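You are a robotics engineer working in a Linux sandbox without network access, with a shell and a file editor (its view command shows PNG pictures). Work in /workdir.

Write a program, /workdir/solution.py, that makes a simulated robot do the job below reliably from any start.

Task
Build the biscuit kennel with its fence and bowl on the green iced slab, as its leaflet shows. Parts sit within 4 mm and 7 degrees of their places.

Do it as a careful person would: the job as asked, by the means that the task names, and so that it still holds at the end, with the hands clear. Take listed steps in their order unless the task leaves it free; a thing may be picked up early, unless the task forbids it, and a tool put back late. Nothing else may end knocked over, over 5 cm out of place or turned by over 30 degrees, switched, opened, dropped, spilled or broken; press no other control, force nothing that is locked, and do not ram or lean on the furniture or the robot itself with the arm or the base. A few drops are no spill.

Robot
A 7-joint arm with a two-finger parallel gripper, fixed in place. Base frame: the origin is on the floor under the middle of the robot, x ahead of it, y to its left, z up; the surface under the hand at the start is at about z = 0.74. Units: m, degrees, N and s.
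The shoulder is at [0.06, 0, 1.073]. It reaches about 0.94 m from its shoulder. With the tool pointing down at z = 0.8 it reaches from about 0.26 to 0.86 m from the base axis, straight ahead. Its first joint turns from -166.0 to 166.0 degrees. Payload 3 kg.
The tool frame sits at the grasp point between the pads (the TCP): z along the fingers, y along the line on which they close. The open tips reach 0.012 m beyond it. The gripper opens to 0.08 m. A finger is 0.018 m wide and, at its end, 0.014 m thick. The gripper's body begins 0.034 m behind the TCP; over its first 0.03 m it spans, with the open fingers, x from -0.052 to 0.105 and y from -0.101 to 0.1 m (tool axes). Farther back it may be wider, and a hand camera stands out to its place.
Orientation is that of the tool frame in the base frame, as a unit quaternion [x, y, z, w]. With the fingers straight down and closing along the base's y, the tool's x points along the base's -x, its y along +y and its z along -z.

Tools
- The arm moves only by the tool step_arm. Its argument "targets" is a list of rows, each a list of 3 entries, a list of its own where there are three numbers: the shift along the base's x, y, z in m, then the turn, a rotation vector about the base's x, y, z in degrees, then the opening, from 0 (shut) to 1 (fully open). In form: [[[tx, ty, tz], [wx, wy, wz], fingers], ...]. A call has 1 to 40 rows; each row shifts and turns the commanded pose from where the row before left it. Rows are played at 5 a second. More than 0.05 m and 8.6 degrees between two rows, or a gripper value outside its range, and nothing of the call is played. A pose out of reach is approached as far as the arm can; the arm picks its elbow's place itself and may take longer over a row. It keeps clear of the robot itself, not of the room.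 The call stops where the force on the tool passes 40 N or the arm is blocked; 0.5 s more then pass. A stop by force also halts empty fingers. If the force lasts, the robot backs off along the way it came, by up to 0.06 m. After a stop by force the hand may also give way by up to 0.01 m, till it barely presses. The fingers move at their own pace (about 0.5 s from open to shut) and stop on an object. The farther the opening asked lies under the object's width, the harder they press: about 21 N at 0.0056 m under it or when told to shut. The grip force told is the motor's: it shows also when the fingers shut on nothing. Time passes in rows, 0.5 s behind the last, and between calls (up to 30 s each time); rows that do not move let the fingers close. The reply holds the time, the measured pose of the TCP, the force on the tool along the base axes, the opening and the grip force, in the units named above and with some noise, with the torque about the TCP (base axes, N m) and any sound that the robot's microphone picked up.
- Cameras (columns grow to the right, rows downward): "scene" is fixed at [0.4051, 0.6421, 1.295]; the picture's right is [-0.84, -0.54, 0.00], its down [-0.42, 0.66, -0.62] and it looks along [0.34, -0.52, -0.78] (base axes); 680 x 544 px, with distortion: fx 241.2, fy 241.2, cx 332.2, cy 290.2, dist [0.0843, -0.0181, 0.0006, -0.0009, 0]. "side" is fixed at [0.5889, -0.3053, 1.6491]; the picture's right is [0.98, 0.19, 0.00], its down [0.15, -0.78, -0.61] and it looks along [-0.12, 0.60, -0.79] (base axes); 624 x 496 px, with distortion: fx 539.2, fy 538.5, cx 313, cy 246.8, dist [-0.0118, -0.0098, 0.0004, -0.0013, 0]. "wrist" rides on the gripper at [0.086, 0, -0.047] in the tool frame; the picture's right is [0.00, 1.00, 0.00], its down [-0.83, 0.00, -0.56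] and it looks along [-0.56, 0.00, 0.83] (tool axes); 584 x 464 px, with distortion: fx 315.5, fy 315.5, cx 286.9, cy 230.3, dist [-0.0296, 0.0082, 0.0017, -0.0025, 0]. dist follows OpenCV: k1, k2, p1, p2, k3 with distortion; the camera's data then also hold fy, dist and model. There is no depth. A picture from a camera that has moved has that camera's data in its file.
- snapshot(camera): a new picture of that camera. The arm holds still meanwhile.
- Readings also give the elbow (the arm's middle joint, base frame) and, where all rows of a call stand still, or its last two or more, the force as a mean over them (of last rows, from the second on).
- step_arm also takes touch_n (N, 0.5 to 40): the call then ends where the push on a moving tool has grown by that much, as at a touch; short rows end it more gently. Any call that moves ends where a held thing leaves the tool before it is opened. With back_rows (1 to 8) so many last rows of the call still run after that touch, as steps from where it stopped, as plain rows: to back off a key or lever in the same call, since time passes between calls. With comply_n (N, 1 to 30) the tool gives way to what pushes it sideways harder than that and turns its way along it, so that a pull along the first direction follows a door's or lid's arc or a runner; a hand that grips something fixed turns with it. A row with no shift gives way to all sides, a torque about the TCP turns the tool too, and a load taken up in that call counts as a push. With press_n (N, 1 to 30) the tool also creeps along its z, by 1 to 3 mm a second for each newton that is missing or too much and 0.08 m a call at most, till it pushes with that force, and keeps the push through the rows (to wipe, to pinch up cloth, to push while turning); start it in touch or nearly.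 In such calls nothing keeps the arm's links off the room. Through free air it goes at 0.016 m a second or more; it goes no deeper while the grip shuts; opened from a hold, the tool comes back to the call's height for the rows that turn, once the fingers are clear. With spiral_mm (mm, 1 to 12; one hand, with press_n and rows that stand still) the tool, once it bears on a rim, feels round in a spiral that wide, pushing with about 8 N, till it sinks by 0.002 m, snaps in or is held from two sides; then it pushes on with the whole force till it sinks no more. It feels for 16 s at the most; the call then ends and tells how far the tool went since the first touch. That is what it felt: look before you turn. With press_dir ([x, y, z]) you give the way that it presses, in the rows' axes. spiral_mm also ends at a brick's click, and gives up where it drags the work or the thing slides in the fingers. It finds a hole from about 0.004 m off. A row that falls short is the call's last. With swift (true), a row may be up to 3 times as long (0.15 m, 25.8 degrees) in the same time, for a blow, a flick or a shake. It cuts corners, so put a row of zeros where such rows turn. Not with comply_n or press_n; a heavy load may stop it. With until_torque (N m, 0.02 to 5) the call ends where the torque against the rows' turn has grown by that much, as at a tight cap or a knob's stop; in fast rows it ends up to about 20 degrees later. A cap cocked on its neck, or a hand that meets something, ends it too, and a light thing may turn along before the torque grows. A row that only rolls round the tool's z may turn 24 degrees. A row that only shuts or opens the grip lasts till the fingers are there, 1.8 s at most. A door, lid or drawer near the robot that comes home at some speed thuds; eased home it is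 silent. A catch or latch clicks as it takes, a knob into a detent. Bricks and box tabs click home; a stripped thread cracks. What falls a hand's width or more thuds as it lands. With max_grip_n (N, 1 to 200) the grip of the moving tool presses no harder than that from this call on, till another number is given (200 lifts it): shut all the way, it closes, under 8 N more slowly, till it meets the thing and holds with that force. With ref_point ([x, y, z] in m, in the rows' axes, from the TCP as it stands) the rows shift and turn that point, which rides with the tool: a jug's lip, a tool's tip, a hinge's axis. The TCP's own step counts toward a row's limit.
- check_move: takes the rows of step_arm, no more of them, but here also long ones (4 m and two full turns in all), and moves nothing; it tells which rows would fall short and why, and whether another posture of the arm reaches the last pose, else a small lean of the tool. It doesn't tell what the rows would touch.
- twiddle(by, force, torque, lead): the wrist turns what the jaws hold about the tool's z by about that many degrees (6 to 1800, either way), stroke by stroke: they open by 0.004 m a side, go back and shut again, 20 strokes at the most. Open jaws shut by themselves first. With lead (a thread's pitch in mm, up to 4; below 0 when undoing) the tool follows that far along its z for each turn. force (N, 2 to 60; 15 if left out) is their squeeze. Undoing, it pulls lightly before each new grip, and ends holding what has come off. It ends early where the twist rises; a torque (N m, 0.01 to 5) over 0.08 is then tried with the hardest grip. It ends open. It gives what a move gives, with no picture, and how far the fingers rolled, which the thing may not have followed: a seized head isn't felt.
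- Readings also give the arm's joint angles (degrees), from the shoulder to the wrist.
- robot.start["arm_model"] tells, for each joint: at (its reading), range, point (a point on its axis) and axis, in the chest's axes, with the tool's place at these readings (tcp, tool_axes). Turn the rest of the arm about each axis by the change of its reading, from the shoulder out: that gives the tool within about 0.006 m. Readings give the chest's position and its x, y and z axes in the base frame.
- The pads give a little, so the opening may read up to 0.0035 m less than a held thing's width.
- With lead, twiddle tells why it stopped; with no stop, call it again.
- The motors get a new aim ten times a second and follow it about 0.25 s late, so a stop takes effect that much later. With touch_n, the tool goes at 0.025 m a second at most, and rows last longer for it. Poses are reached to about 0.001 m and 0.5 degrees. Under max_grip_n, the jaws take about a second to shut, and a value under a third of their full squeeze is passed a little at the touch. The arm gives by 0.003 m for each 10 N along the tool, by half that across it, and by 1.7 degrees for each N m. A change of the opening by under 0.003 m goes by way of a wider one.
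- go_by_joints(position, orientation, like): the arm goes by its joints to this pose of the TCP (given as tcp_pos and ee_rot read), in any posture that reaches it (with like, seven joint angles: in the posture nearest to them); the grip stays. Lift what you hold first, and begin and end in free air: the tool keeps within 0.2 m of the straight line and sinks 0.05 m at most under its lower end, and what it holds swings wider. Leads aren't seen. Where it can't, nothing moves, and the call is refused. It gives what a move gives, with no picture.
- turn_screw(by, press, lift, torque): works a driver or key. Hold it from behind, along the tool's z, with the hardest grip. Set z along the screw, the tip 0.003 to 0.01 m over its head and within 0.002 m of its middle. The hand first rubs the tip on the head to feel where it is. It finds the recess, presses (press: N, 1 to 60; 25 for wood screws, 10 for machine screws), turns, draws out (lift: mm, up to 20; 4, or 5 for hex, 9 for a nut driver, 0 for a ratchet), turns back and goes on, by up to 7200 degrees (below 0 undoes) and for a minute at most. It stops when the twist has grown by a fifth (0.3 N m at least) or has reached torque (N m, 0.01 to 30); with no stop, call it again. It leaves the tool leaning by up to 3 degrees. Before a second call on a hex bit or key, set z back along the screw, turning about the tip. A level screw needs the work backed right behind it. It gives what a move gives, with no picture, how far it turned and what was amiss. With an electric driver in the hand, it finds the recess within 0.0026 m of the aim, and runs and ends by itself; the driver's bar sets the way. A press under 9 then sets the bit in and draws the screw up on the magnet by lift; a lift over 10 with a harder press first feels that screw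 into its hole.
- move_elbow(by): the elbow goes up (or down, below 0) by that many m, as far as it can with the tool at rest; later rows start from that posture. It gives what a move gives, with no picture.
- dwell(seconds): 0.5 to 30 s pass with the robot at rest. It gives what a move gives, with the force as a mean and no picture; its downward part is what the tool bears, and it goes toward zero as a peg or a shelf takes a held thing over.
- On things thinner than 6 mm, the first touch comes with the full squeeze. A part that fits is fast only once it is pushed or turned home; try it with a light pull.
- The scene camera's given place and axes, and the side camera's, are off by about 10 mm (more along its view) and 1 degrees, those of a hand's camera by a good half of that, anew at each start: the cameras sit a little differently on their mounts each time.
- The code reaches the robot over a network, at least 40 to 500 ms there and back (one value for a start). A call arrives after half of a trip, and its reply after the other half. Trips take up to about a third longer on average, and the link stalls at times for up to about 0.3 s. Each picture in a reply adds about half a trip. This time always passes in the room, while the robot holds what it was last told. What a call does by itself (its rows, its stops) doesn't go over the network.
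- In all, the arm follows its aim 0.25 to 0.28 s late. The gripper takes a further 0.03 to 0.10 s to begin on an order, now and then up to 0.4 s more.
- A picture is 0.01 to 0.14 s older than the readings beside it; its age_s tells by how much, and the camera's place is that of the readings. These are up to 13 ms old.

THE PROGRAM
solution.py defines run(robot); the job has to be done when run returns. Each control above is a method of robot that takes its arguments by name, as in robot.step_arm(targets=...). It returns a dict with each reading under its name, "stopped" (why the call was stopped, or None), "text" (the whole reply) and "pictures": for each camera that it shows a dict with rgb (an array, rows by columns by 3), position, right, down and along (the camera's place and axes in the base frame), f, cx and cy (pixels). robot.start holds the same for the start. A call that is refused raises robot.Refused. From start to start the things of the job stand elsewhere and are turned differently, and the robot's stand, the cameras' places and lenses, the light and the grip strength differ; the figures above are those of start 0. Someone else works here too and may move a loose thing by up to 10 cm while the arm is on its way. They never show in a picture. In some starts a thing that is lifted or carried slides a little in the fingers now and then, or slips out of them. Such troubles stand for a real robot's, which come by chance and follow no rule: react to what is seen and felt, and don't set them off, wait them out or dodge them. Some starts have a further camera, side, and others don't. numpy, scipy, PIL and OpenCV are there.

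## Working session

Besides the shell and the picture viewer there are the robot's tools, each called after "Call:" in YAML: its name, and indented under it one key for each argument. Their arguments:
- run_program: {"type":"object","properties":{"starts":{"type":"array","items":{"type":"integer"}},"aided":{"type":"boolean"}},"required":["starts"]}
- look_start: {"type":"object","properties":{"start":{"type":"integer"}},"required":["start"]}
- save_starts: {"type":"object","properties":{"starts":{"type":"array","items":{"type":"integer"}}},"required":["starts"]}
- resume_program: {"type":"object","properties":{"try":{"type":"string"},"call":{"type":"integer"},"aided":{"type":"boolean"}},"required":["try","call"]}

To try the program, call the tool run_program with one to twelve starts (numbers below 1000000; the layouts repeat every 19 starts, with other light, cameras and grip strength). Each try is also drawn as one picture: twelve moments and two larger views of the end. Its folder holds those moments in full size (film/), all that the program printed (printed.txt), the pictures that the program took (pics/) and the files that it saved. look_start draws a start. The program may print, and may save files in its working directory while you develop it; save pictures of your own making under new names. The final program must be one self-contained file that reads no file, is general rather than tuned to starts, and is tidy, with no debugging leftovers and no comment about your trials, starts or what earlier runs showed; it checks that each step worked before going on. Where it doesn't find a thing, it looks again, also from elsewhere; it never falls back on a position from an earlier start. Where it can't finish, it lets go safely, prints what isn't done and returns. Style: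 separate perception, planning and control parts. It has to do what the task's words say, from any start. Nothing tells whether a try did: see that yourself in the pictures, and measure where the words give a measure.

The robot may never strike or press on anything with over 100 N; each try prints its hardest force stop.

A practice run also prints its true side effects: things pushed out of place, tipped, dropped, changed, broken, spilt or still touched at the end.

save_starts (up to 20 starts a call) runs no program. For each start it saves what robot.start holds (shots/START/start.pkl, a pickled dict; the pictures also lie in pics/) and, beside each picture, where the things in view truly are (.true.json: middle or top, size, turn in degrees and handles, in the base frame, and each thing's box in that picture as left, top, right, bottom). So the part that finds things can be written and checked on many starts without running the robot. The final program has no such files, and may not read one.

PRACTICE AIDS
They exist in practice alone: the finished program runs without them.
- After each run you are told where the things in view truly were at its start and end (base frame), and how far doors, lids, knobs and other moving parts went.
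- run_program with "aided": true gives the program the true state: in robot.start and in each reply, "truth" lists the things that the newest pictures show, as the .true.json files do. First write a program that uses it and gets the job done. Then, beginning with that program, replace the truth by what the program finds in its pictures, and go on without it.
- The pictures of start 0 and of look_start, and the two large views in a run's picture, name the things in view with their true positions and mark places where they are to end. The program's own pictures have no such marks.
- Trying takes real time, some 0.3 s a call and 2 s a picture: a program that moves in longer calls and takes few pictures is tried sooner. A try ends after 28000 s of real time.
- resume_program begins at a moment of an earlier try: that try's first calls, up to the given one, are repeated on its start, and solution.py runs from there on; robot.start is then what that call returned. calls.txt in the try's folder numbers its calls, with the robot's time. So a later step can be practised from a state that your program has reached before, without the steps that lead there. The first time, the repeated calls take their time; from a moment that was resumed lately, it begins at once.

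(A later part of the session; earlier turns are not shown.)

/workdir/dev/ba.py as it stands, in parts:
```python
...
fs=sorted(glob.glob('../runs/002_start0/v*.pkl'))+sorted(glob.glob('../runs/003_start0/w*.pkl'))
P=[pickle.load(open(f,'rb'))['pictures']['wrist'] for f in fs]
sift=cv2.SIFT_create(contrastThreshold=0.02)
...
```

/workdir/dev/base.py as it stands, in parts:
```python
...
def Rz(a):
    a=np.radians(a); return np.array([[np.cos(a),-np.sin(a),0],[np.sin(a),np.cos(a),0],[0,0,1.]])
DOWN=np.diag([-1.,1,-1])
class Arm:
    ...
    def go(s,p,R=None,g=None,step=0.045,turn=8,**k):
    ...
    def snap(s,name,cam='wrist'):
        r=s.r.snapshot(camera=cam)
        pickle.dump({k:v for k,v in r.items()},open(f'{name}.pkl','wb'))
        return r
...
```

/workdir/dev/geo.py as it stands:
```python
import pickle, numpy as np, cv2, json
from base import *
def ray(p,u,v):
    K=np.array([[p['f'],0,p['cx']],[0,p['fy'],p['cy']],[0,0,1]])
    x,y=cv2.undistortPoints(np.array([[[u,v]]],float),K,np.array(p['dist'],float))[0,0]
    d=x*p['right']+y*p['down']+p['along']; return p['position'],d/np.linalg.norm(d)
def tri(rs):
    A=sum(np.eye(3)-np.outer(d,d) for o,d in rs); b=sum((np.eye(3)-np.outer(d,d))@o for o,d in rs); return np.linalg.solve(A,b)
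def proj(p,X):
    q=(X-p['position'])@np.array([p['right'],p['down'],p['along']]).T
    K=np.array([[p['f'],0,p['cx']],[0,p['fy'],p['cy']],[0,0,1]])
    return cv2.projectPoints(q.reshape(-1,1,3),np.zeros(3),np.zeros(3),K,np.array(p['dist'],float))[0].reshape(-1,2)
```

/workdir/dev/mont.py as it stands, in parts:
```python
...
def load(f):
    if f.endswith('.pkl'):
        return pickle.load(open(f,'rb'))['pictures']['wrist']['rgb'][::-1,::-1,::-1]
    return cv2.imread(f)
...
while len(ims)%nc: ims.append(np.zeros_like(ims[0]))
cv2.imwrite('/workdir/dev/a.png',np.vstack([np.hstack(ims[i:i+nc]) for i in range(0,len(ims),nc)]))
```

```bash
cd /workdir/dev; cat >> geo.py <<'E'
ORG=np.array([0.529,0.32,0.749]); B=Rz(-45)
def loadv(f,he=None):
    """picture with calibrated camera in the board frame, mm"""
    p=dict(pickle.load(open(f,'rb'))['pictures']['wrist'])
    he=np.load('/workdir/dev/he0.npy') if he is None else he
    R=Rot.from_matrix(np.array([p['right'],p['down'],p['along']]).T).as_matrix()
    C=p['position']+R@he[:3]/1000; R=B.T@R@Rot.from_rotvec(he[3:],degrees=True).as_matrix()
    p['position']=B.T@(C-ORG)*1000; p['right'],p['down'],p['along']=R.T
    return p
def ortho(p,o,ex,ey,xr,yr,s=6,grid=10):
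    xs=np.arange(xr[0],xr[1],1/s); ys=np.arange(yr[1],yr[0],-1/s)
    X=np.array(o,float)+xs[None,:,None]*np.array(ex,float)+ys[:,None,None]*np.array(ey,float)
    uv=proj(p,X.reshape(-1,3)).reshape(len(ys),len(xs),2).astype(np.float32)
    im=cv2.remap(p['rgb'][:,:,::-1].copy(),uv[...,0],uv[...,1],cv2.INTER_CUBIC)
    ov=im.copy()
    for x in range(int(np.ceil(xr[0]/grid))*grid,int(xr[1]),grid):
        u=int(round((x-xr[0])*s)); cv2.line(ov,(u,0),(u,im.shape[0]),(255,120,0),1); cv2.putText(im,str(x),(u+2,12),0,0.4,(255,0,0),1); cv2.putText(ov,str(x),(u+2,12),0,0.4,(255,0,0),1)
    for y in range(int(np.ceil(yr[0]/grid))*grid,int(yr[1]),grid):
        v=int(round((yr[1]-y)*s)); cv2.line(ov,(0,v),(im.shape[1],v),(255,120,0),1); cv2.putText(im,str(y),(2,v-2),0,0.4,(255,0,0),1); cv2.putText(ov,str(y),(2,v-2),0,0.4,(255,0,0),1)
    return cv2.addWeighted(im,0.55,ov,0.45,0)
def sheet(ims,nc,out='/workdir/dev/a.png'):
    ims=list(ims); h=max(i.shape[0] for i in ims); w=max(i.shape[1] for i in ims)
    ims=[np.pad(i,((0,h-i.shape[0]),(0,w-i.shape[1]),(0,0))) for i in ims]
    while len(ims)%nc: ims.append(np.zeros_like(ims[0]))
    cv2.imwrite(out,np.vstack([np.hstack(ims[i:i+nc]) for i in range(0,len(ims),nc)]))
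def V(n): return loadv(f'/workdir/runs/002_start0/{n}.pkl' if n[0]=='v' else f'/workdir/runs/003_start0/{n}.pkl')
E
python3 - <<'E'
from geo import *
sheet([ortho(V('w14'),(-270,36,0),(1,0,0),(0,0,1),(-75,75),(-8,108)),
ortho(V('v11'),(-270,111,0),(1,0,0),(0,0,1),(-75,75),(-8,108)),
ortho(V('w15'),(-270,-114,0),(1,0,0),(0,0,1),(-75,75),(-8,108)),
ortho(V('w18'),(105,-137,0),(1,0,0),(0,0,1),(-40,110),(-8,108))],2)
E
```

```text
(no output)
```

View /workdir/dev/a.png

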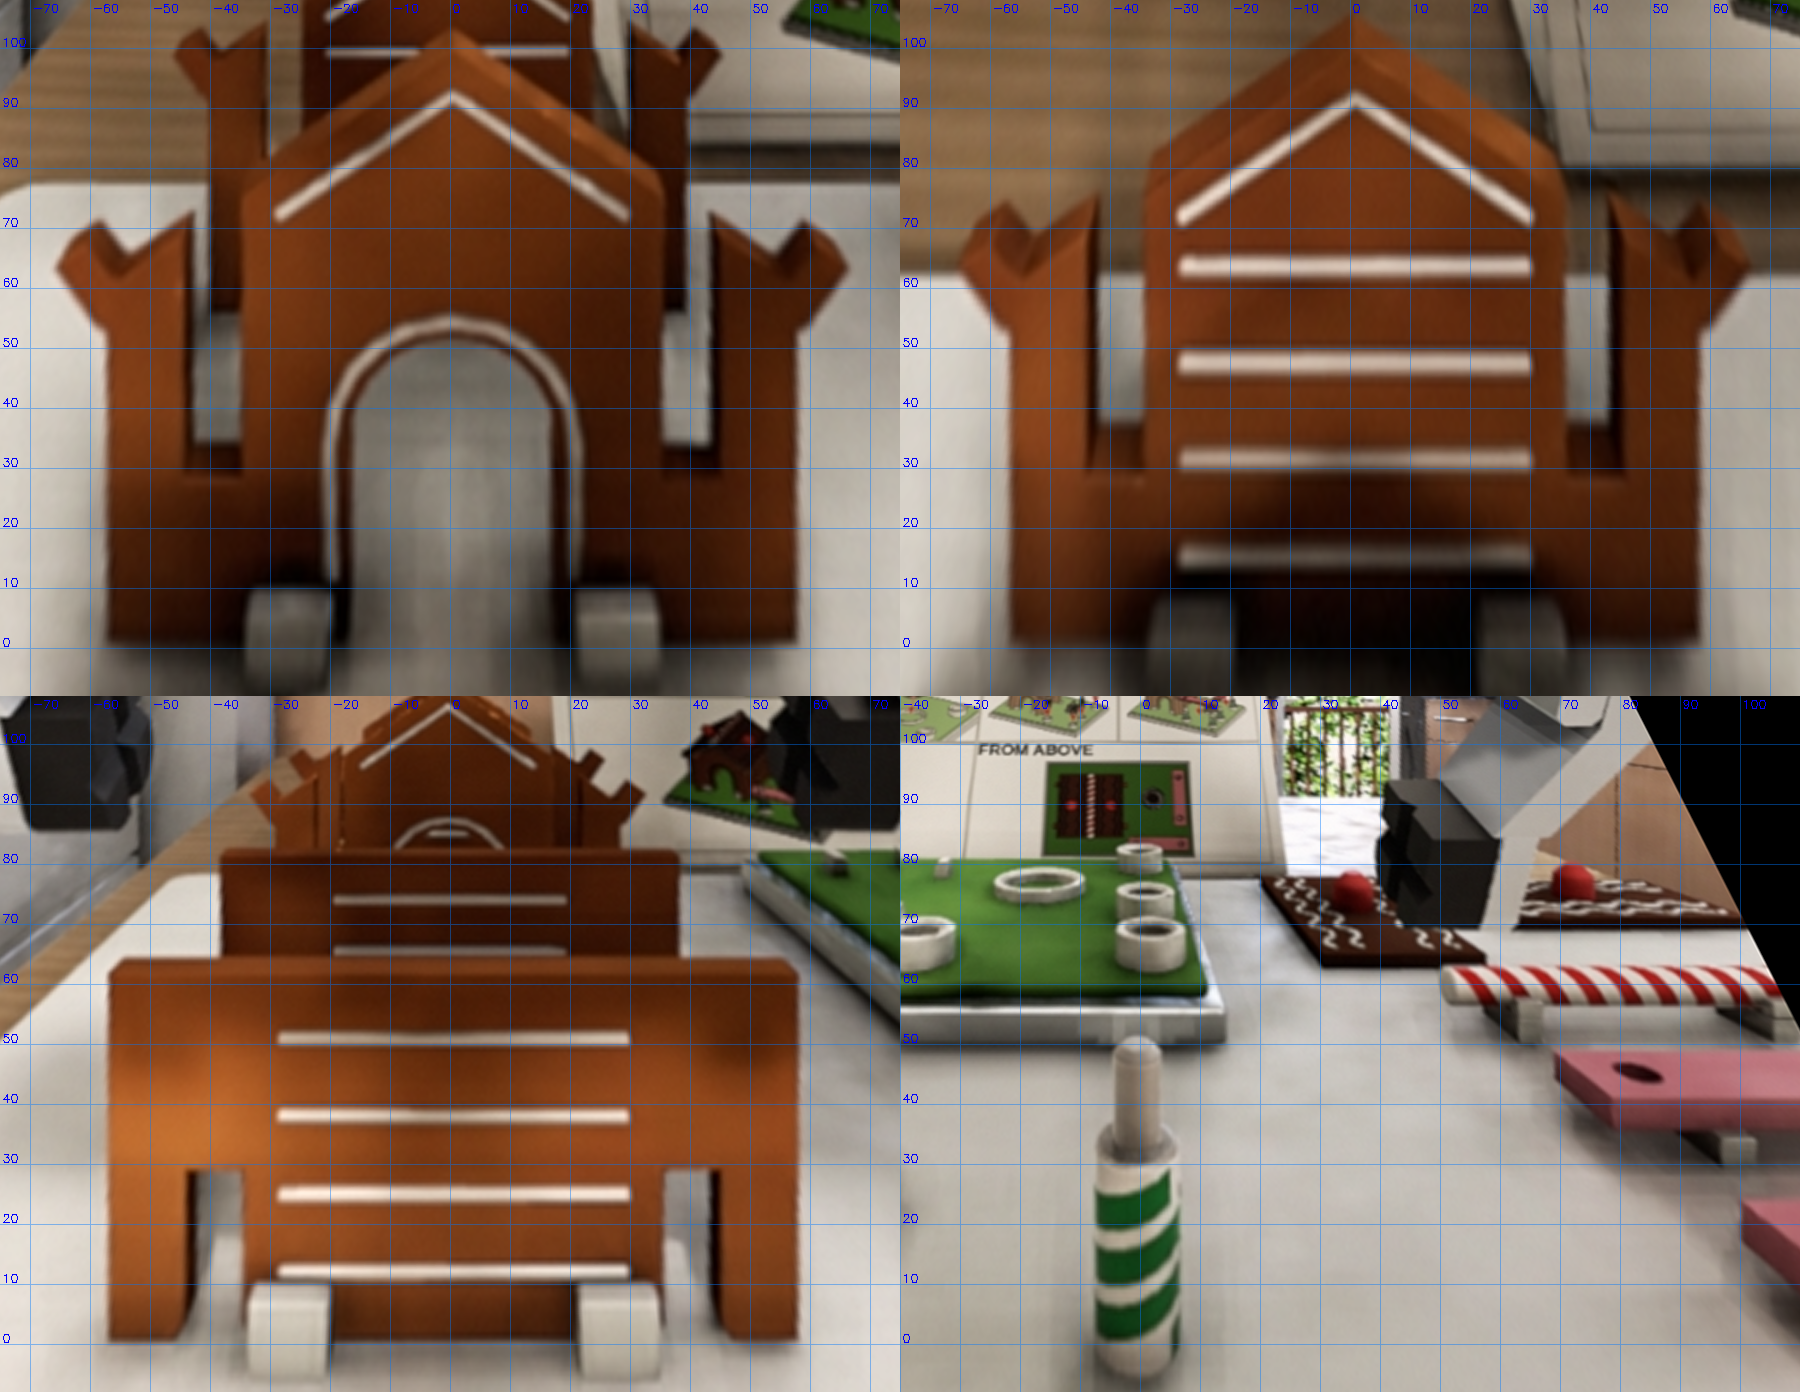

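```bash
cd /workdir/dev; python3 - <<'E'
from geo import *
# heights by photo-consistency
vs=[V(n) for n in ('v05','v06','v07','w00','w01','w02','w03','w04','w05','w06','w07','w08')]
def samp(p,X):
    uv=proj(p,X); ok=(uv[:,0]>2)&(uv[:,0]<581)&(uv[:,1]>2)&(uv[:,1]<461)&~((uv[:,1]>320)&((uv[:,0]<180)|(uv[:,0]>385)))
    return cv2.remap(p['rgb'].astype(np.float32),uv[None,:,0].astype(np.float32),uv[None,:,1].astype(np.float32),cv2.INTER_LINEAR)[0],ok
sheet([ortho(V('v05'),(0,0,24),(1,0,0),(0,1,0),(-145,145),(-45,155),s=6)],1)
E
```

```text
(no output)
```

View /workdir/dev/a.png

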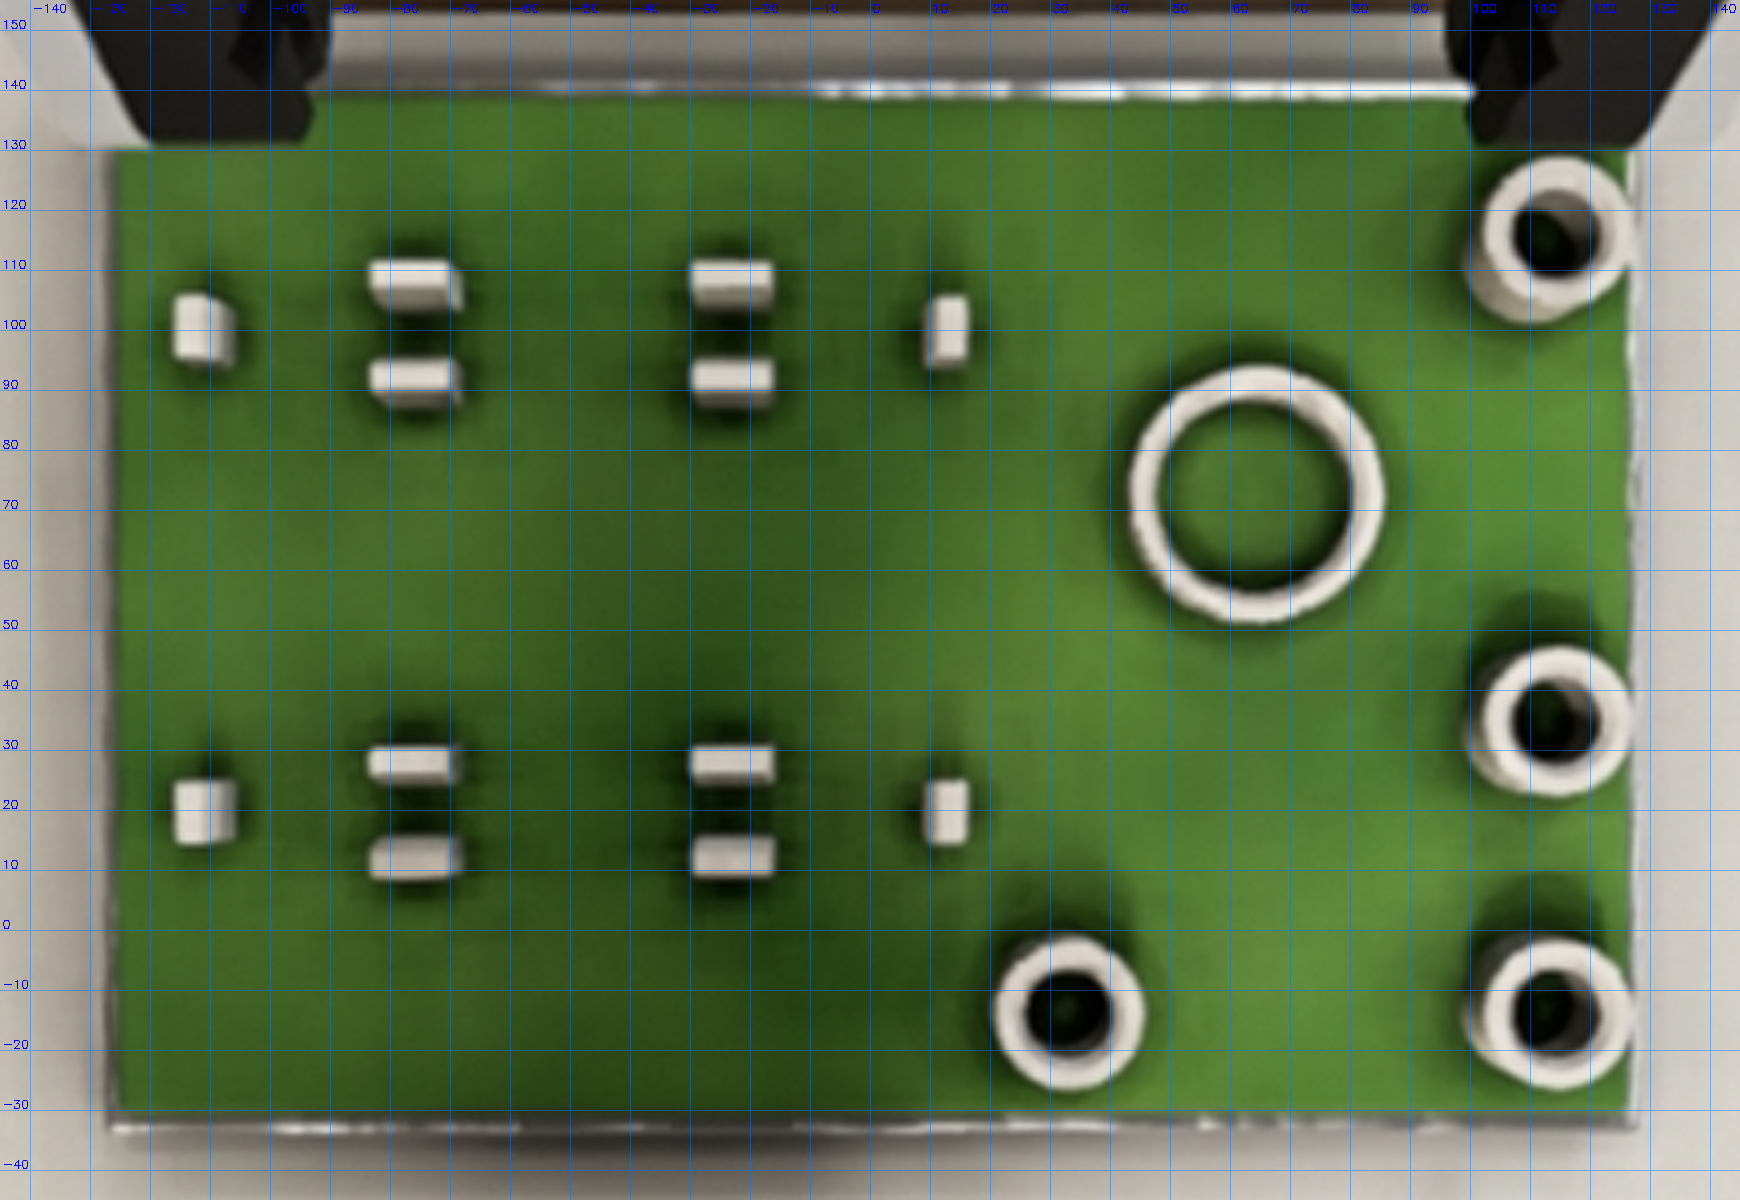

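```bash
cd /workdir; cat > dev/e3.py <<'E'
def run(robot):
    a=Arm(robot)
    org=np.array([0.529,0.32,0.749]); B=Rz(-45)
    W=lambda x,y,z=0: org+B@np.array([x,y,z])/1000
    def err(r,p,R): return ((np.array(r['tcp_pos'])-p)*1000), Rot.from_matrix(Rot.from_quat(r['ee_rot']).as_matrix()@R.T).as_rotvec(degrees=True)
    def f(e): return ' '.join('%5.2f'%v for v in np.r_[e[0],e[1]])
    for P,R in [(W(-50,20,130),Rz(-45)@DOWN),(W(113,35,130),Rz(45)@DOWN),(W(-270,-110,160),Rz(135)@DOWN)]:
        r=a.go(P,R); print('arrive',f(err(r,P,R)))
        for i in range(5):
            e=err(r,P,R)
            r=robot.step_arm(targets=[[(-e[0]/1000).tolist(),(-e[1]).tolist(),1.0]]); print('  corr',f(err(r,P,R)),r['clock'])
        for i in range(2):
            r=robot.step_arm(targets=[[[0,0,0],[0,0,0],1.0]]*3); print('  zero',f(err(r,P,R)),r['wrist_force'])
        for i in range(6):
            P=P-[0,0,0.005]
            r=robot.step_arm(targets=[[[0,0,-0.001],[0,0,0],1.0]]*5,touch_n=3); print('  down',f(err(r,P,R)),r['wrist_force'],r['stopped'])
        a.p=np.array(r['tcp_pos']); a.R=Rot.from_quat(r['ee_rot']).as_matrix()
        a.go(a.p+[0,0,0.08])
    print(r['text'])
    r=robot.check_move(targets=[[[0.6,0,0],[0,0,0],1.0]]); print(r)
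    a.go([0.45,0.25,1.1],DOWN)
    c=robot.start['pictures']['scene']
    for i,(h,g) in enumerate([(-57,1.0),(33,1.0),(33,0.15),(123,0.15)]):
        r=a.go([0.56,0.42,1.26],Rz(h)@DOWN,g); r=robot.dwell(seconds=1.0); print(r['joint angles'],r['tcp_pos'])
        a.snap(f'h{i}','scene'); a.snap(f'k{i}','side'); a.snap(f'g{i}')
E
cat dev/base.py dev/e3.py > solution.py
```

```text
(no output)
```

Call:
run_program:
  starts: [0]

```text
start 0: the program ran to its end; ended at 86 s after 67 calls; force stops 0; side effects: none; picture: runs/004_start0/film.png
truly, at the start (base frame, m): closed biscuit gable middle [0.419, 0.592, 0.799], turned -45.0 degrees; biscuit doorway gable middle [0.366, 0.539, 0.799], turned -45.0 degrees; biscuit side wall middle [0.313, 0.486, 0.78], turned -45.0 degrees; biscuit side wall middle [0.26, 0.433, 0.78], turned -45.0 degrees; dark biscuit roof middle [0.741, 0.228, 0.761], turned -45.0 degrees; dark biscuit roof middle [0.838, 0.156, 0.761], turned -134.0 degrees; red striped ridge stick middle [0.702, 0.111, 0.763], turned 45.0 degrees; green striped fence post middle [0.384, 0.197, 0.765], turned 127.0 degrees; green striped fence post middle [0.321, 0.281, 0.765], turned -143.0 degrees; green striped fence post middle [0.506, 0.149, 0.774], turned 91.0 degrees; green striped fence post middle [0.441, 0.158, 0.765], turned -148.0 degrees; pink wafer rail middle [0.663, 0.072, 0.76], turned -45.0 degrees; pink wafer rail middle [0.624, 0.033, 0.76], turned -45.0 degrees; little carob bowl middle [0.373, 0.251, 0.758], turned -179.0 degrees; white baking board middle [0.529, 0.32, 0.751], turned -45.0 degrees; iced lawn slab middle [0.568, 0.359, 0.763], turned -45.0 degrees
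truly, at the end (base frame, m): closed biscuit gable middle [0.419, 0.592, 0.799], turned -45.0 degrees; biscuit doorway gable middle [0.366, 0.539, 0.799], turned -45.0 degrees; biscuit side wall middle [0.313, 0.486, 0.78], turned -45.0 degrees; biscuit side wall middle [0.26, 0.433, 0.78], turned -45.0 degrees; dark biscuit roof middle [0.741, 0.228, 0.761], turned -45.0 degrees; dark biscuit roof middle [0.838, 0.156, 0.761], turned -134.0 degrees; red striped ridge stick middle [0.702, 0.111, 0.763], turned 45.0 degrees; green striped fence post middle [0.384, 0.197, 0.765], turned 127.0 degrees; green striped fence post middle [0.321, 0.281, 0.765], turned -143.0 degrees; green striped fence post middle [0.506, 0.149, 0.774], turned 91.0 degrees; green striped fence post middle [0.441, 0.158, 0.765], turned -148.0 degrees; pink wafer rail middle [0.663, 0.072, 0.76], turned -45.0 degrees; pink wafer rail middle [0.624, 0.033, 0.76], turned -45.0 degrees; little carob bowl middle [0.373, 0.251, 0.758], turned -179.0 degrees
4  0.03 25.0
  corr -0.45  0.55  0.40 -0.11 -0.04  0.03 25.9
  corr  0.95 -0.35  0.50 -0.11 -0.04  0.03 26.8
  corr  1.25 -0.75  0.70  0.38  0.28 -0.59 27.6
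  zero  0.95 -0.35  0.60  0.38  0.28 -0.44 [-0.5, 0.4, 0.6]
  zero  0.95 -0.35  0.60  0.38  0.28 -0.44 [0.0, -0.3, -0.6]
  down  0.35  0.65  0.60  0.38  0.28 -0.44 [0.7, -0.1, 1.2] None
  down  0.45  0.65 -0.50  0.38  0.28 -0.44 [0.4, -0.3, 0.0] None
  down  1.75  1.35  0.00  0.38  0.28 -0.44 [-0.3, -0.2, 0.2] None
  down  0.95  0.95 -0.60  0.38  0.28 -0.44 [0.5, 0.3, -1.0] None
  down  0.45  0.35 -0.40  0.38  0.28 -0.44 [0.5, -0.7, -0.1] None
  down  0.45  0.75 -0.10  0.38  0.28 -0.44 [-0.2, -0.2, -0.8] None
arrive -2.40  1.46 -1.90  0.53 -0.22  0.08
  corr  0.60 -0.34 -0.80 -0.11  0.04 -0.03 45.4
  corr -0.90  0.06  0.10 -0.11  0.04 -0.03 46.2
  corr  0.50 -0.34  1.50 -0.11  0.04 -0.03 47.1
  corr  0.60 -0.44  0.10 -0.11  0.04 -0.03 48.0
  corr  0.60 -0.34  0.10 -0.11  0.04 -0.03 48.9
  zero  0.60 -0.34  0.10 -0.11  0.04 -0.03 [-0.1, -0.7, -0.1]
  zero  0.60 -0.34  0.10 -0.11  0.04 -0.03 [-0.6, 0.2, -0.5]
  down  0.20 -0.34  0.90 -0.11  0.04 -0.03 [0.1, 0.4, 0.6] None
  down  0.80 -0.94  1.10 -0.11  0.04 -0.03 [0.2, -0.4, -0.2] None
  down  0.20  0.06  1.70 -0.11  0.04 -0.03 [0.8, 0.2, 1.6] None
  down  0.50 -0.64  0.40 -0.15 -0.06 -0.03 [0.4, 0.3, -0.5] None
  down  0.70 -0.64  1.10 -0.11  0.04 -0.03 [0.3, 0.4, 0.1] None
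  down  1.00 -0.64  0.30 -0.11  0.04 -0.03 [1.0, -0.3, -0.2] None
clock: 61.4
tcp_pos: [0.2613, 0.4325, 0.8793]
ee_rot: [0.924, -0.383, 0.0, 0.001]
wrist_force: [1.0, -0.3, -0.2]
wrist_torque: [0.0, -0.03, 0.01]
opening: 0.08
grip_force: 0.0
joint angles: [33.2, 8.9, 30.9, 141.8, -8.9, 31.0, -63.6]
elbow: [0.1375, 0.1005, 1.3734]
joints allow a turn about the tool's z of: [190.0, -180.0]
chest position: [-0.0002, -0.0, 1.073]
chest axes: [[1.0, 0.0, 0.0], [0.0, 1.0, 0.0], [0.0, 0.0, 1.0]]
{'stopped': None, 'text': 'would fall short: row 1 (row 1: the arm is stretched; short by 0.125 m and 0.0 degrees; no clear posture reaches the last pose from here)', 'would fall short': 'row 1 (row 1: the arm is stretched; short by 0.125 m and 0.0 degrees; no clear posture reaches the last pose from here)', 'pictures': {}}
[19.2, 26.7, 32.6, 56.6, -14.5, 100.4, 103.4] [0.5641, 0.4215, 1.2627]
[12.6, 27.1, 42.5, 59.2, -18.5, 99.7, 15.6] [0.5601, 0.4211, 1.2607]
[12.6, 27.1, 42.5, 59.2, -18.5, 99.7, 15.6] [0.5601, 0.4211, 1.2607]
[5.2, 30.9, 56.4, 59.4, -25.8, 100.7, -70.9] [0.5602, 0.4213, 1.2607]
```

```bash
cd /workdir; cat runs/004_start0/printed.txt
```

```text
arrive -2.79  3.30  1.90 -0.02  0.26  0.08
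  corr -0.09 -0.90 -0.70  0.00  0.00  0.08 2.8
  corr -0.19 -0.90 -0.60  0.00  0.00  0.08 3.7
  corr  1.41 -1.30 -0.50  0.00  0.00  0.08 4.5
  corr  0.01  0.60 -0.40  0.00  0.00 -0.39 5.4
  corr  0.71 -0.10  0.60  0.00  0.00  0.08 6.3
  zero  0.71 -0.10  0.40  0.00  0.00  0.08 [-0.6, -0.1, -0.9]
  zero  0.71 -0.10  0.50  0.00  0.00  0.08 [-0.7, 1.0, 0.2]
  down  0.51 -1.70  0.70  0.00  0.00  0.08 [-0.4, -0.2, 0.6] None
  down  1.31 -0.70  0.00  0.00  0.00  0.08 [-0.6, 0.4, 0.1] None
  down  0.81 -1.10  0.20  0.00  0.00  0.08 [-0.7, -0.5, -0.2] None
  down  1.01 -1.00  0.30  0.00  0.00  0.08 [0.4, -0.4, 0.8] None
  down  1.61 -0.10 -0.10  0.00  0.00  0.08 [0.2, -0.4, -0.7] None
  down  1.11 -0.70 -0.40  0.00  0.00  0.08 [0.9, 0.6, 0.1] None
arrive  0.65 -0.75  0.40  0.38  0.28  0.18
  corr -0.35  0.45  0.30 -0.11 -0.04  0.03 24.2
  corr -0.65 -1.15 -0.80 -0.11 -0.04  0.03 25.0
  corr -0.45  0.55  0.40 -0.11 -0.04  0.03 25.9
  corr  0.95 -0.35  0.50 -0.11 -0.04  0.03 26.8
  corr  1.25 -0.75  0.70  0.38  0.28 -0.59 27.6
  zero  0.95 -0.35  0.60  0.38  0.28 -0.44 [-0.5, 0.4, 0.6]
  zero  0.95 -0.35  0.60  0.38  0.28 -0.44 [0.0, -0.3, -0.6]
  down  0.35  0.65  0.60  0.38  0.28 -0.44 [0.7, -0.1, 1.2] None
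  down  0.45  0.65 -0.50  0.38  0.28 -0.44 [0.4, -0.3, 0.0] None
  down  1.75  1.35  0.00  0.38  0.28 -0.44 [-0.3, -0.2, 0.2] None
  down  0.95  0.95 -0.60  0.38  0.28 -0.44 [0.5, 0.3, -1.0] None
  down  0.45  0.35 -0.40  0.38  0.28 -0.44 [0.5, -0.7, -0.1] None
  down  0.45  0.75 -0.10  0.38  0.28 -0.44 [-0.2, -0.2, -0.8] None
arrive -2.40  1.46 -1.90  0.53 -0.22  0.08
  corr  0.60 -0.34 -0.80 -0.11  0.04 -0.03 45.4
  corr -0.90  0.06  0.10 -0.11  0.04 -0.03 46.2
  corr  0.50 -0.34  1.50 -0.11  0.04 -0.03 47.1
  corr  0.60 -0.44  0.10 -0.11  0.04 -0.03 48.0
  corr  0.60 -0.34  0.10 -0.11  0.04 -0.03 48.9
  zero  0.60 -0.34  0.10 -0.11  0.04 -0.03 [-0.1, -0.7, -0.1]
  zero  0.60 -0.34  0.10 -0.11  0.04 -0.03 [-0.6, 0.2, -0.5]
  down  0.20 -0.34  0.90 -0.11  0.04 -0.03 [0.1, 0.4, 0.6] None
  down  0.80 -0.94  1.10 -0.11  0.04 -0.03 [0.2, -0.4, -0.2] None
  down  0.20  0.06  1.70 -0.11  0.04 -0.03 [0.8, 0.2, 1.6] None
  down  0.50 -0.64  0.40 -0.15 -0.06 -0.03 [0.4, 0.3, -0.5] None
  down  0.70 -0.64  1.10 -0.11  0.04 -0.03 [0.3, 0.4, 0.1] None
  down  1.00 -0.64  0.30 -0.11  0.04 -0.03 [1.0, -0.3, -0.2] None
clock: 61.4
tcp_pos: [0.2613, 0.4325, 0.8793]
ee_rot: [0.924, -0.383, 0.0, 0.001]
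wrist_force: [1.0, -0.3, -0.2]
wrist_torque: [0.0, -0.03, 0.01]
opening: 0.08
grip_force: 0.0
joint angles: [33.2, 8.9, 30.9, 141.8, -8.9, 31.0, -63.6]
elbow: [0.1375, 0.1005, 1.3734]
joints allow a turn about the tool's z of: [190.0, -180.0]
chest position: [-0.0002, -0.0, 1.073]
chest axes: [[1.0, 0.0, 0.0], [0.0, 1.0, 0.0], [0.0, 0.0, 1.0]]
{'stopped': None, 'text': 'would fall short: row 1 (row 1: the arm is stretched; short by 0.125 m and 0.0 degrees; no clear posture reaches the last pose from here)', 'would fall short': 'row 1 (row 1: the arm is stretched; short by 0.125 m and 0.0 degrees; no clear posture reaches the last pose from here)', 'pictures': {}}
[19.2, 26.7, 32.6, 56.6, -14.5, 100.4, 103.4] [0.5641, 0.4215, 1.2627]
[12.6, 27.1, 42.5, 59.2, -18.5, 99.7, 15.6] [0.5601, 0.4211, 1.2607]
[12.6, 27.1, 42.5, 59.2, -18.5, 99.7, 15.6] [0.5601, 0.4211, 1.2607]
[5.2, 30.9, 56.4, 59.4, -25.8, 100.7, -70.9] [0.5602, 0.4213, 1.2607]
```

```bash
cd /workdir/dev; python3 - <<'E'
from geo import *
ims=[]
for n,cam in [('h0','scene'),('h1','scene'),('h2','scene'),('h3','scene')]:
    r=pickle.load(open(f'../runs/004_start0/{n}.pkl','rb')); p=r['pictures'][cam]
    R=Rot.from_quat(r['ee_rot']).as_matrix(); t=np.array(r['tcp_pos'])
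    q=dict(p); q['position']=R.T@(p['position']-t)*1000
    for k in('right','down','along'): q[k]=R.T@p[k]
    print(q['position'].round())
    ex=(0,1,0) if abs(q['position'][0])>abs(q['position'][1]) else (1,0,0)
    ims.append(ortho(q,(0,0,0),ex,(0,0,-1),(-140,140),(-30,200),s=3,grid=20))
sheet(ims,2)
E
```

```text
Traceback (most recent call last):
  File "<stdin>", line 5, in <module>
KeyError: 'ee_rot'
```

View /workdir/dev/a.png

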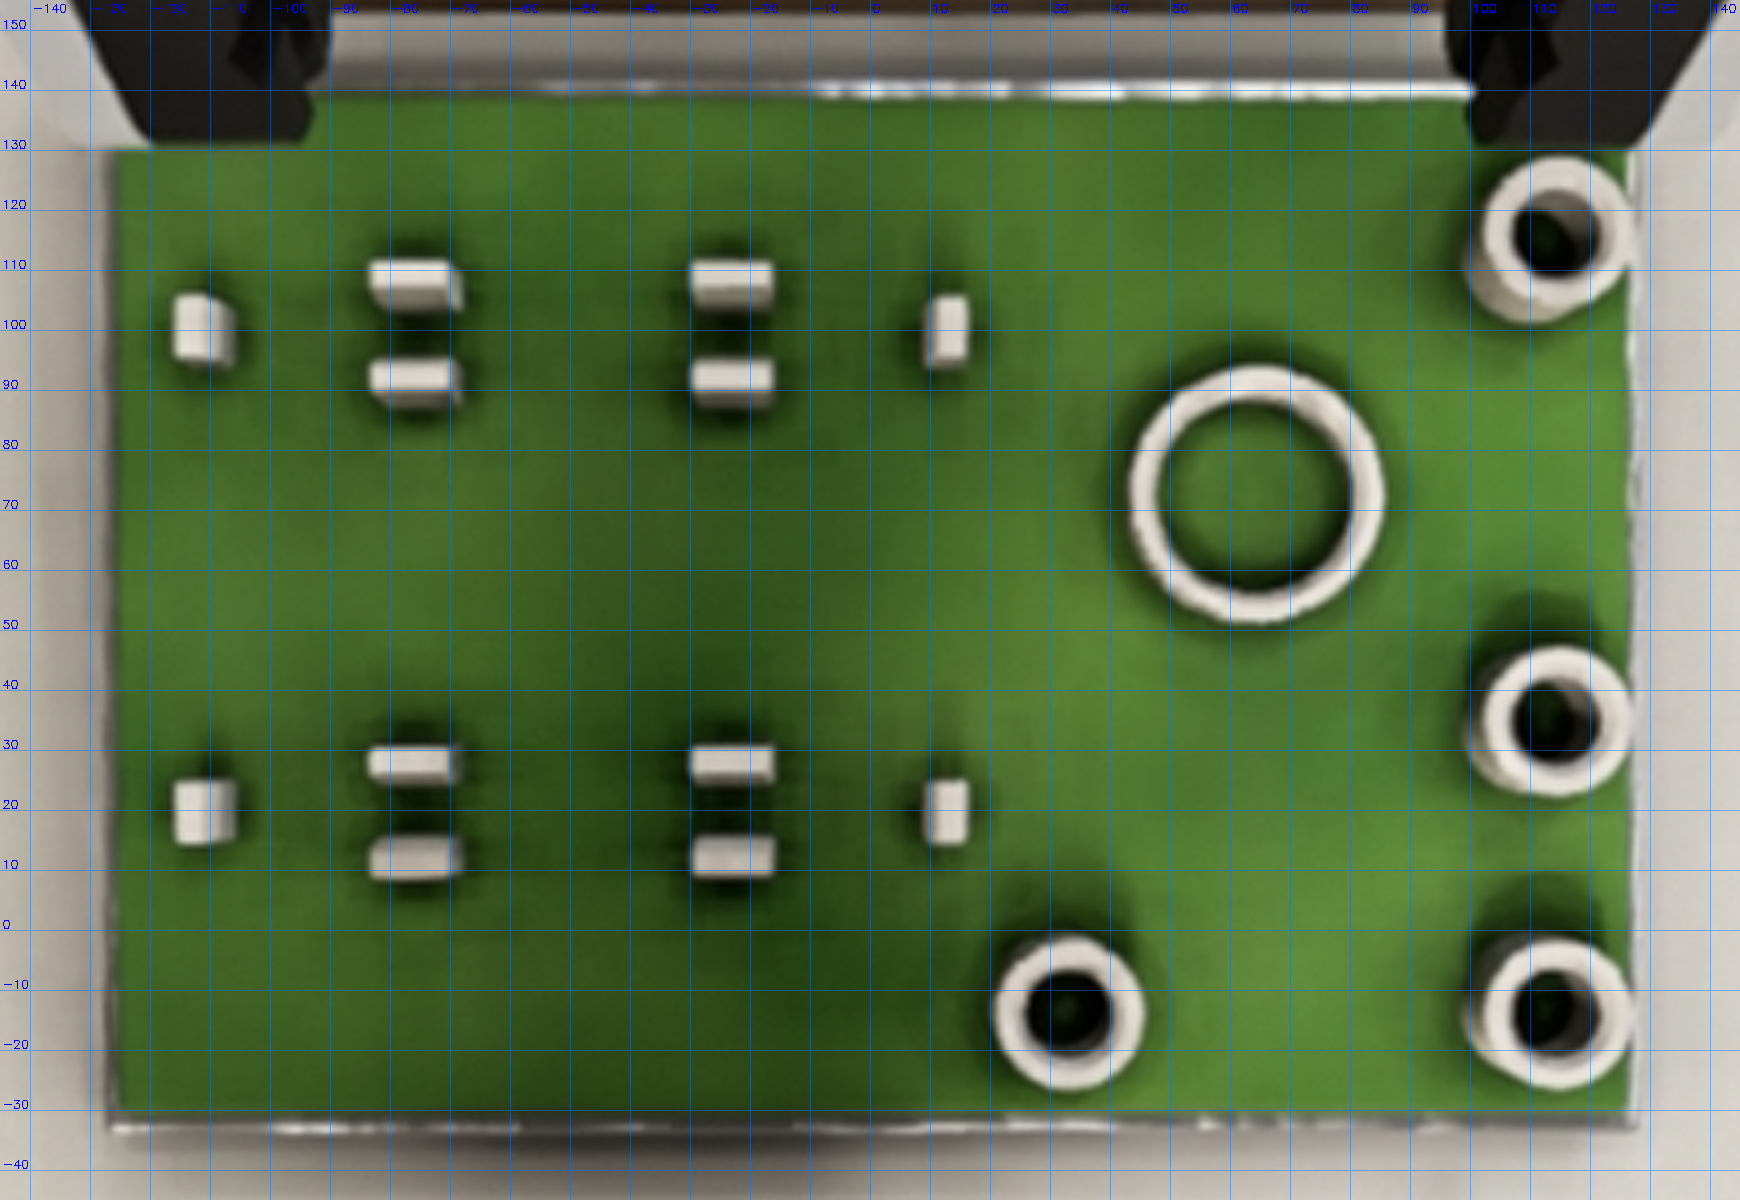

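```bash
cd /workdir/dev; python3 - <<'E'
from geo import *
ims=[]
r=pickle.load(open(f'../runs/004_start0/g0.pkl','rb')); print({k:v for k,v in r.items() if k!='pictures'})
for n,cam,h in [('h0','scene',-57),('h1','scene',33),('h2','scene',33),('k0','side',-57),('k1','side',33),('k3','side',123)]:
    r=pickle.load(open(f'../runs/004_start0/{n}.pkl','rb')); p=r['pictures'][cam]
    R=Rz(h)@DOWN; t=np.array([0.561,0.421,1.261])
    q=dict(p); q['position']=R.T@(p['position']-t)*1000
    for k in('right','down','along'): q[k]=R.T@p[k]
    print(q['position'].round())
    ex=(0,1,0) if abs(q['position'][0])>abs(q['position'][1]) else (1,0,0)
    ims.append(ortho(q,(0,0,0),ex,(0,0,-1),(-140,140),(-30,200),s=2,grid=20))
sheet(ims,3)
E
```

```text
{'stopped': None, 'text': 'taken', 'taken': ''}
[270. -10. -34.]
[ 10. 270. -34.]
[ 10. 270. -34.]
[-624. -372. -388.]
[ 372. -624. -388.]
[ 624.  372. -388.]
```

View /workdir/dev/a.png

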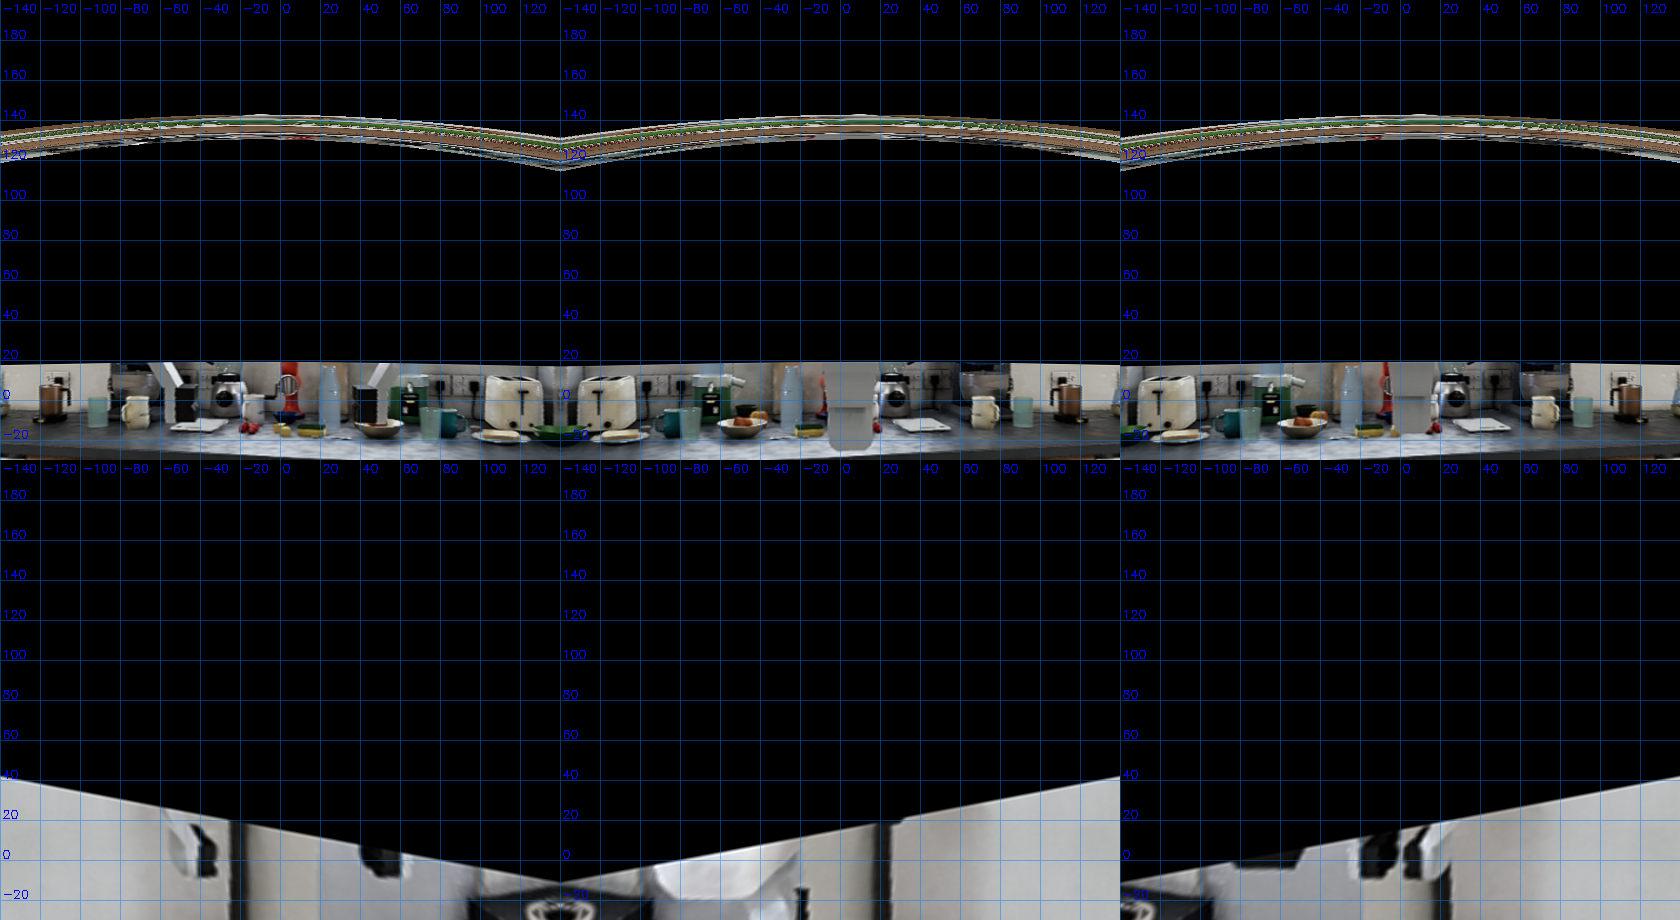

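```bash
cd /workdir; cat > dev/e4.py <<'E'
def run(robot):
    a=Arm(robot)
    c=robot.start['pictures']['scene']
    v=np.array([0.45,-0.70,-0.555]); v/=np.linalg.norm(v); z=np.array([0,0,-1.])-v*(-v[2]); z/=np.linalg.norm(z); P=c['position']+0.27*v+0.04*z
    for i,(x,g) in enumerate([(-v,1.0),(-v,0.15),(np.cross(z,v)*np.sign(-np.cross(z,v)[0]),0.15),(v,0.5)]):
        R=np.column_stack([x,np.cross(z,x),z])
        r=a.go(P,R,g); r=robot.dwell(seconds=1.0); print(r['joint angles'],r['tcp_pos'],P)
        s=robot.snapshot(camera='scene'); s['p']=r['tcp_pos']; s['q']=r['ee_rot']; pickle.dump(s,open(f'h{i}.pkl','wb'))
E
cat dev/base.py dev/e4.py > solution.py
```

```text
(no output)
```

Call:
run_program:
  starts: [0]

```text
start 0: the program ran to its end; ended at 18 s after 12 calls; force stops 0; side effects: none; picture: runs/005_start0/film.png
truly, at the start (base frame, m): closed biscuit gable middle [0.419, 0.592, 0.799], turned -45.0 degrees; biscuit doorway gable middle [0.366, 0.539, 0.799], turned -45.0 degrees; biscuit side wall middle [0.313, 0.486, 0.78], turned -45.0 degrees; biscuit side wall middle [0.26, 0.433, 0.78], turned -45.0 degrees; dark biscuit roof middle [0.741, 0.228, 0.761], turned -45.0 degrees; dark biscuit roof middle [0.838, 0.156, 0.761], turned -134.0 degrees; red striped ridge stick middle [0.702, 0.111, 0.763], turned 45.0 degrees; green striped fence post middle [0.384, 0.197, 0.765], turned 127.0 degrees; green striped fence post middle [0.321, 0.281, 0.765], turned -143.0 degrees; green striped fence post middle [0.506, 0.149, 0.774], turned 91.0 degrees; green striped fence post middle [0.441, 0.158, 0.765], turned -148.0 degrees; pink wafer rail middle [0.663, 0.072, 0.76], turned -45.0 degrees; pink wafer rail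 middle [0.624, 0.033, 0.76], turned -45.0 degrees; little carob bowl middle [0.373, 0.251, 0.758], turned -179.0 degrees; white baking board middle [0.529, 0.32, 0.751], turned -45.0 degrees; iced lawn slab middle [0.568, 0.359, 0.763], turned -45.0 degrees
truly, at the end (base frame, m): closed biscuit gable middle [0.419, 0.592, 0.799], turned -45.0 degrees; biscuit doorway gable middle [0.366, 0.539, 0.799], turned -45.0 degrees; biscuit side wall middle [0.313, 0.486, 0.78], turned -45.0 degrees; biscuit side wall middle [0.26, 0.433, 0.78], turned -45.0 degrees; dark biscuit roof middle [0.741, 0.228, 0.761], turned -45.0 degrees; dark biscuit roof middle [0.838, 0.156, 0.761], turned -134.0 degrees; red striped ridge stick middle [0.702, 0.111, 0.763], turned 45.0 degrees; green striped fence post middle [0.384, 0.197, 0.765], turned 127.0 degrees; green striped fence post middle [0.321, 0.281, 0.765], turned -143.0 degrees; green striped fence post middle [0.506, 0.149, 0.774], turned 91.0 degrees; green striped fence post middle [0.441, 0.158, 0.765], turned -148.0 degrees; pink wafer rail middle [0.663, 0.072, 0.76], turned -45.0 degrees; pink wafer rail middle [0.624, 0.033, 0.76], turned -45.0 degrees; little carob bowl middle [0.373, 0.251, 0.758], turned -179.0 degrees; biscuit kennel leaflet middle [0.734, 0.524, 0.873], turned -45.0 degrees; iced lawn slab middle [0.568, 0.359, 0.763], turned -45.0 degrees
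[41.3, 15.9, -4.3, 95.4, 37.5, 70.5, 81.0] [0.5148, 0.4719, 1.1119] [0.51456645 0.47181886 1.11191142]
[41.3, 15.9, -4.3, 95.4, 37.5, 70.5, 81.0] [0.5148, 0.4719, 1.1119] [0.51456645 0.47181886 1.11191142]
[34.2, 15.6, 3.9, 96.1, 35.3, 69.0, -8.1] [0.514, 0.4714, 1.1112] [0.51456645 0.47181886 1.11191142]
[30.1, 15.7, 8.6, 96.0, 33.8, 68.8, -97.3] [0.5136, 0.4715, 1.1122] [0.51456645 0.47181886 1.11191142]
```

```bash
cd /workdir/dev; python3 - <<'E'
from geo import *
ims=[]
for n in range(4):
    r=pickle.load(open(f'../runs/005_start0/h{n}.pkl','rb')); p=r['pictures']['scene']
    R=Rot.from_quat(r['q']).as_matrix(); t=np.array(r['p'])
    q=dict(p); q['position']=R.T@(p['position']-t)*1000
    for k in('right','down','along'): q[k]=R.T@p[k]
    print(q['position'].round())
    ex=(0,1,0) if abs(q['position'][0])>abs(q['position'][1]) else (1,0,0)
    ims.append(ortho(q,(0,0,0),ex,(0,0,-1),(-140,140),(-30,170),s=3,grid=20))
sheet(ims,2)
E
```

```text
[270.  -1. -39.]
[270.  -1. -39.]
[ -1. 271. -40.]
[-270.   -2.  -40.]
```

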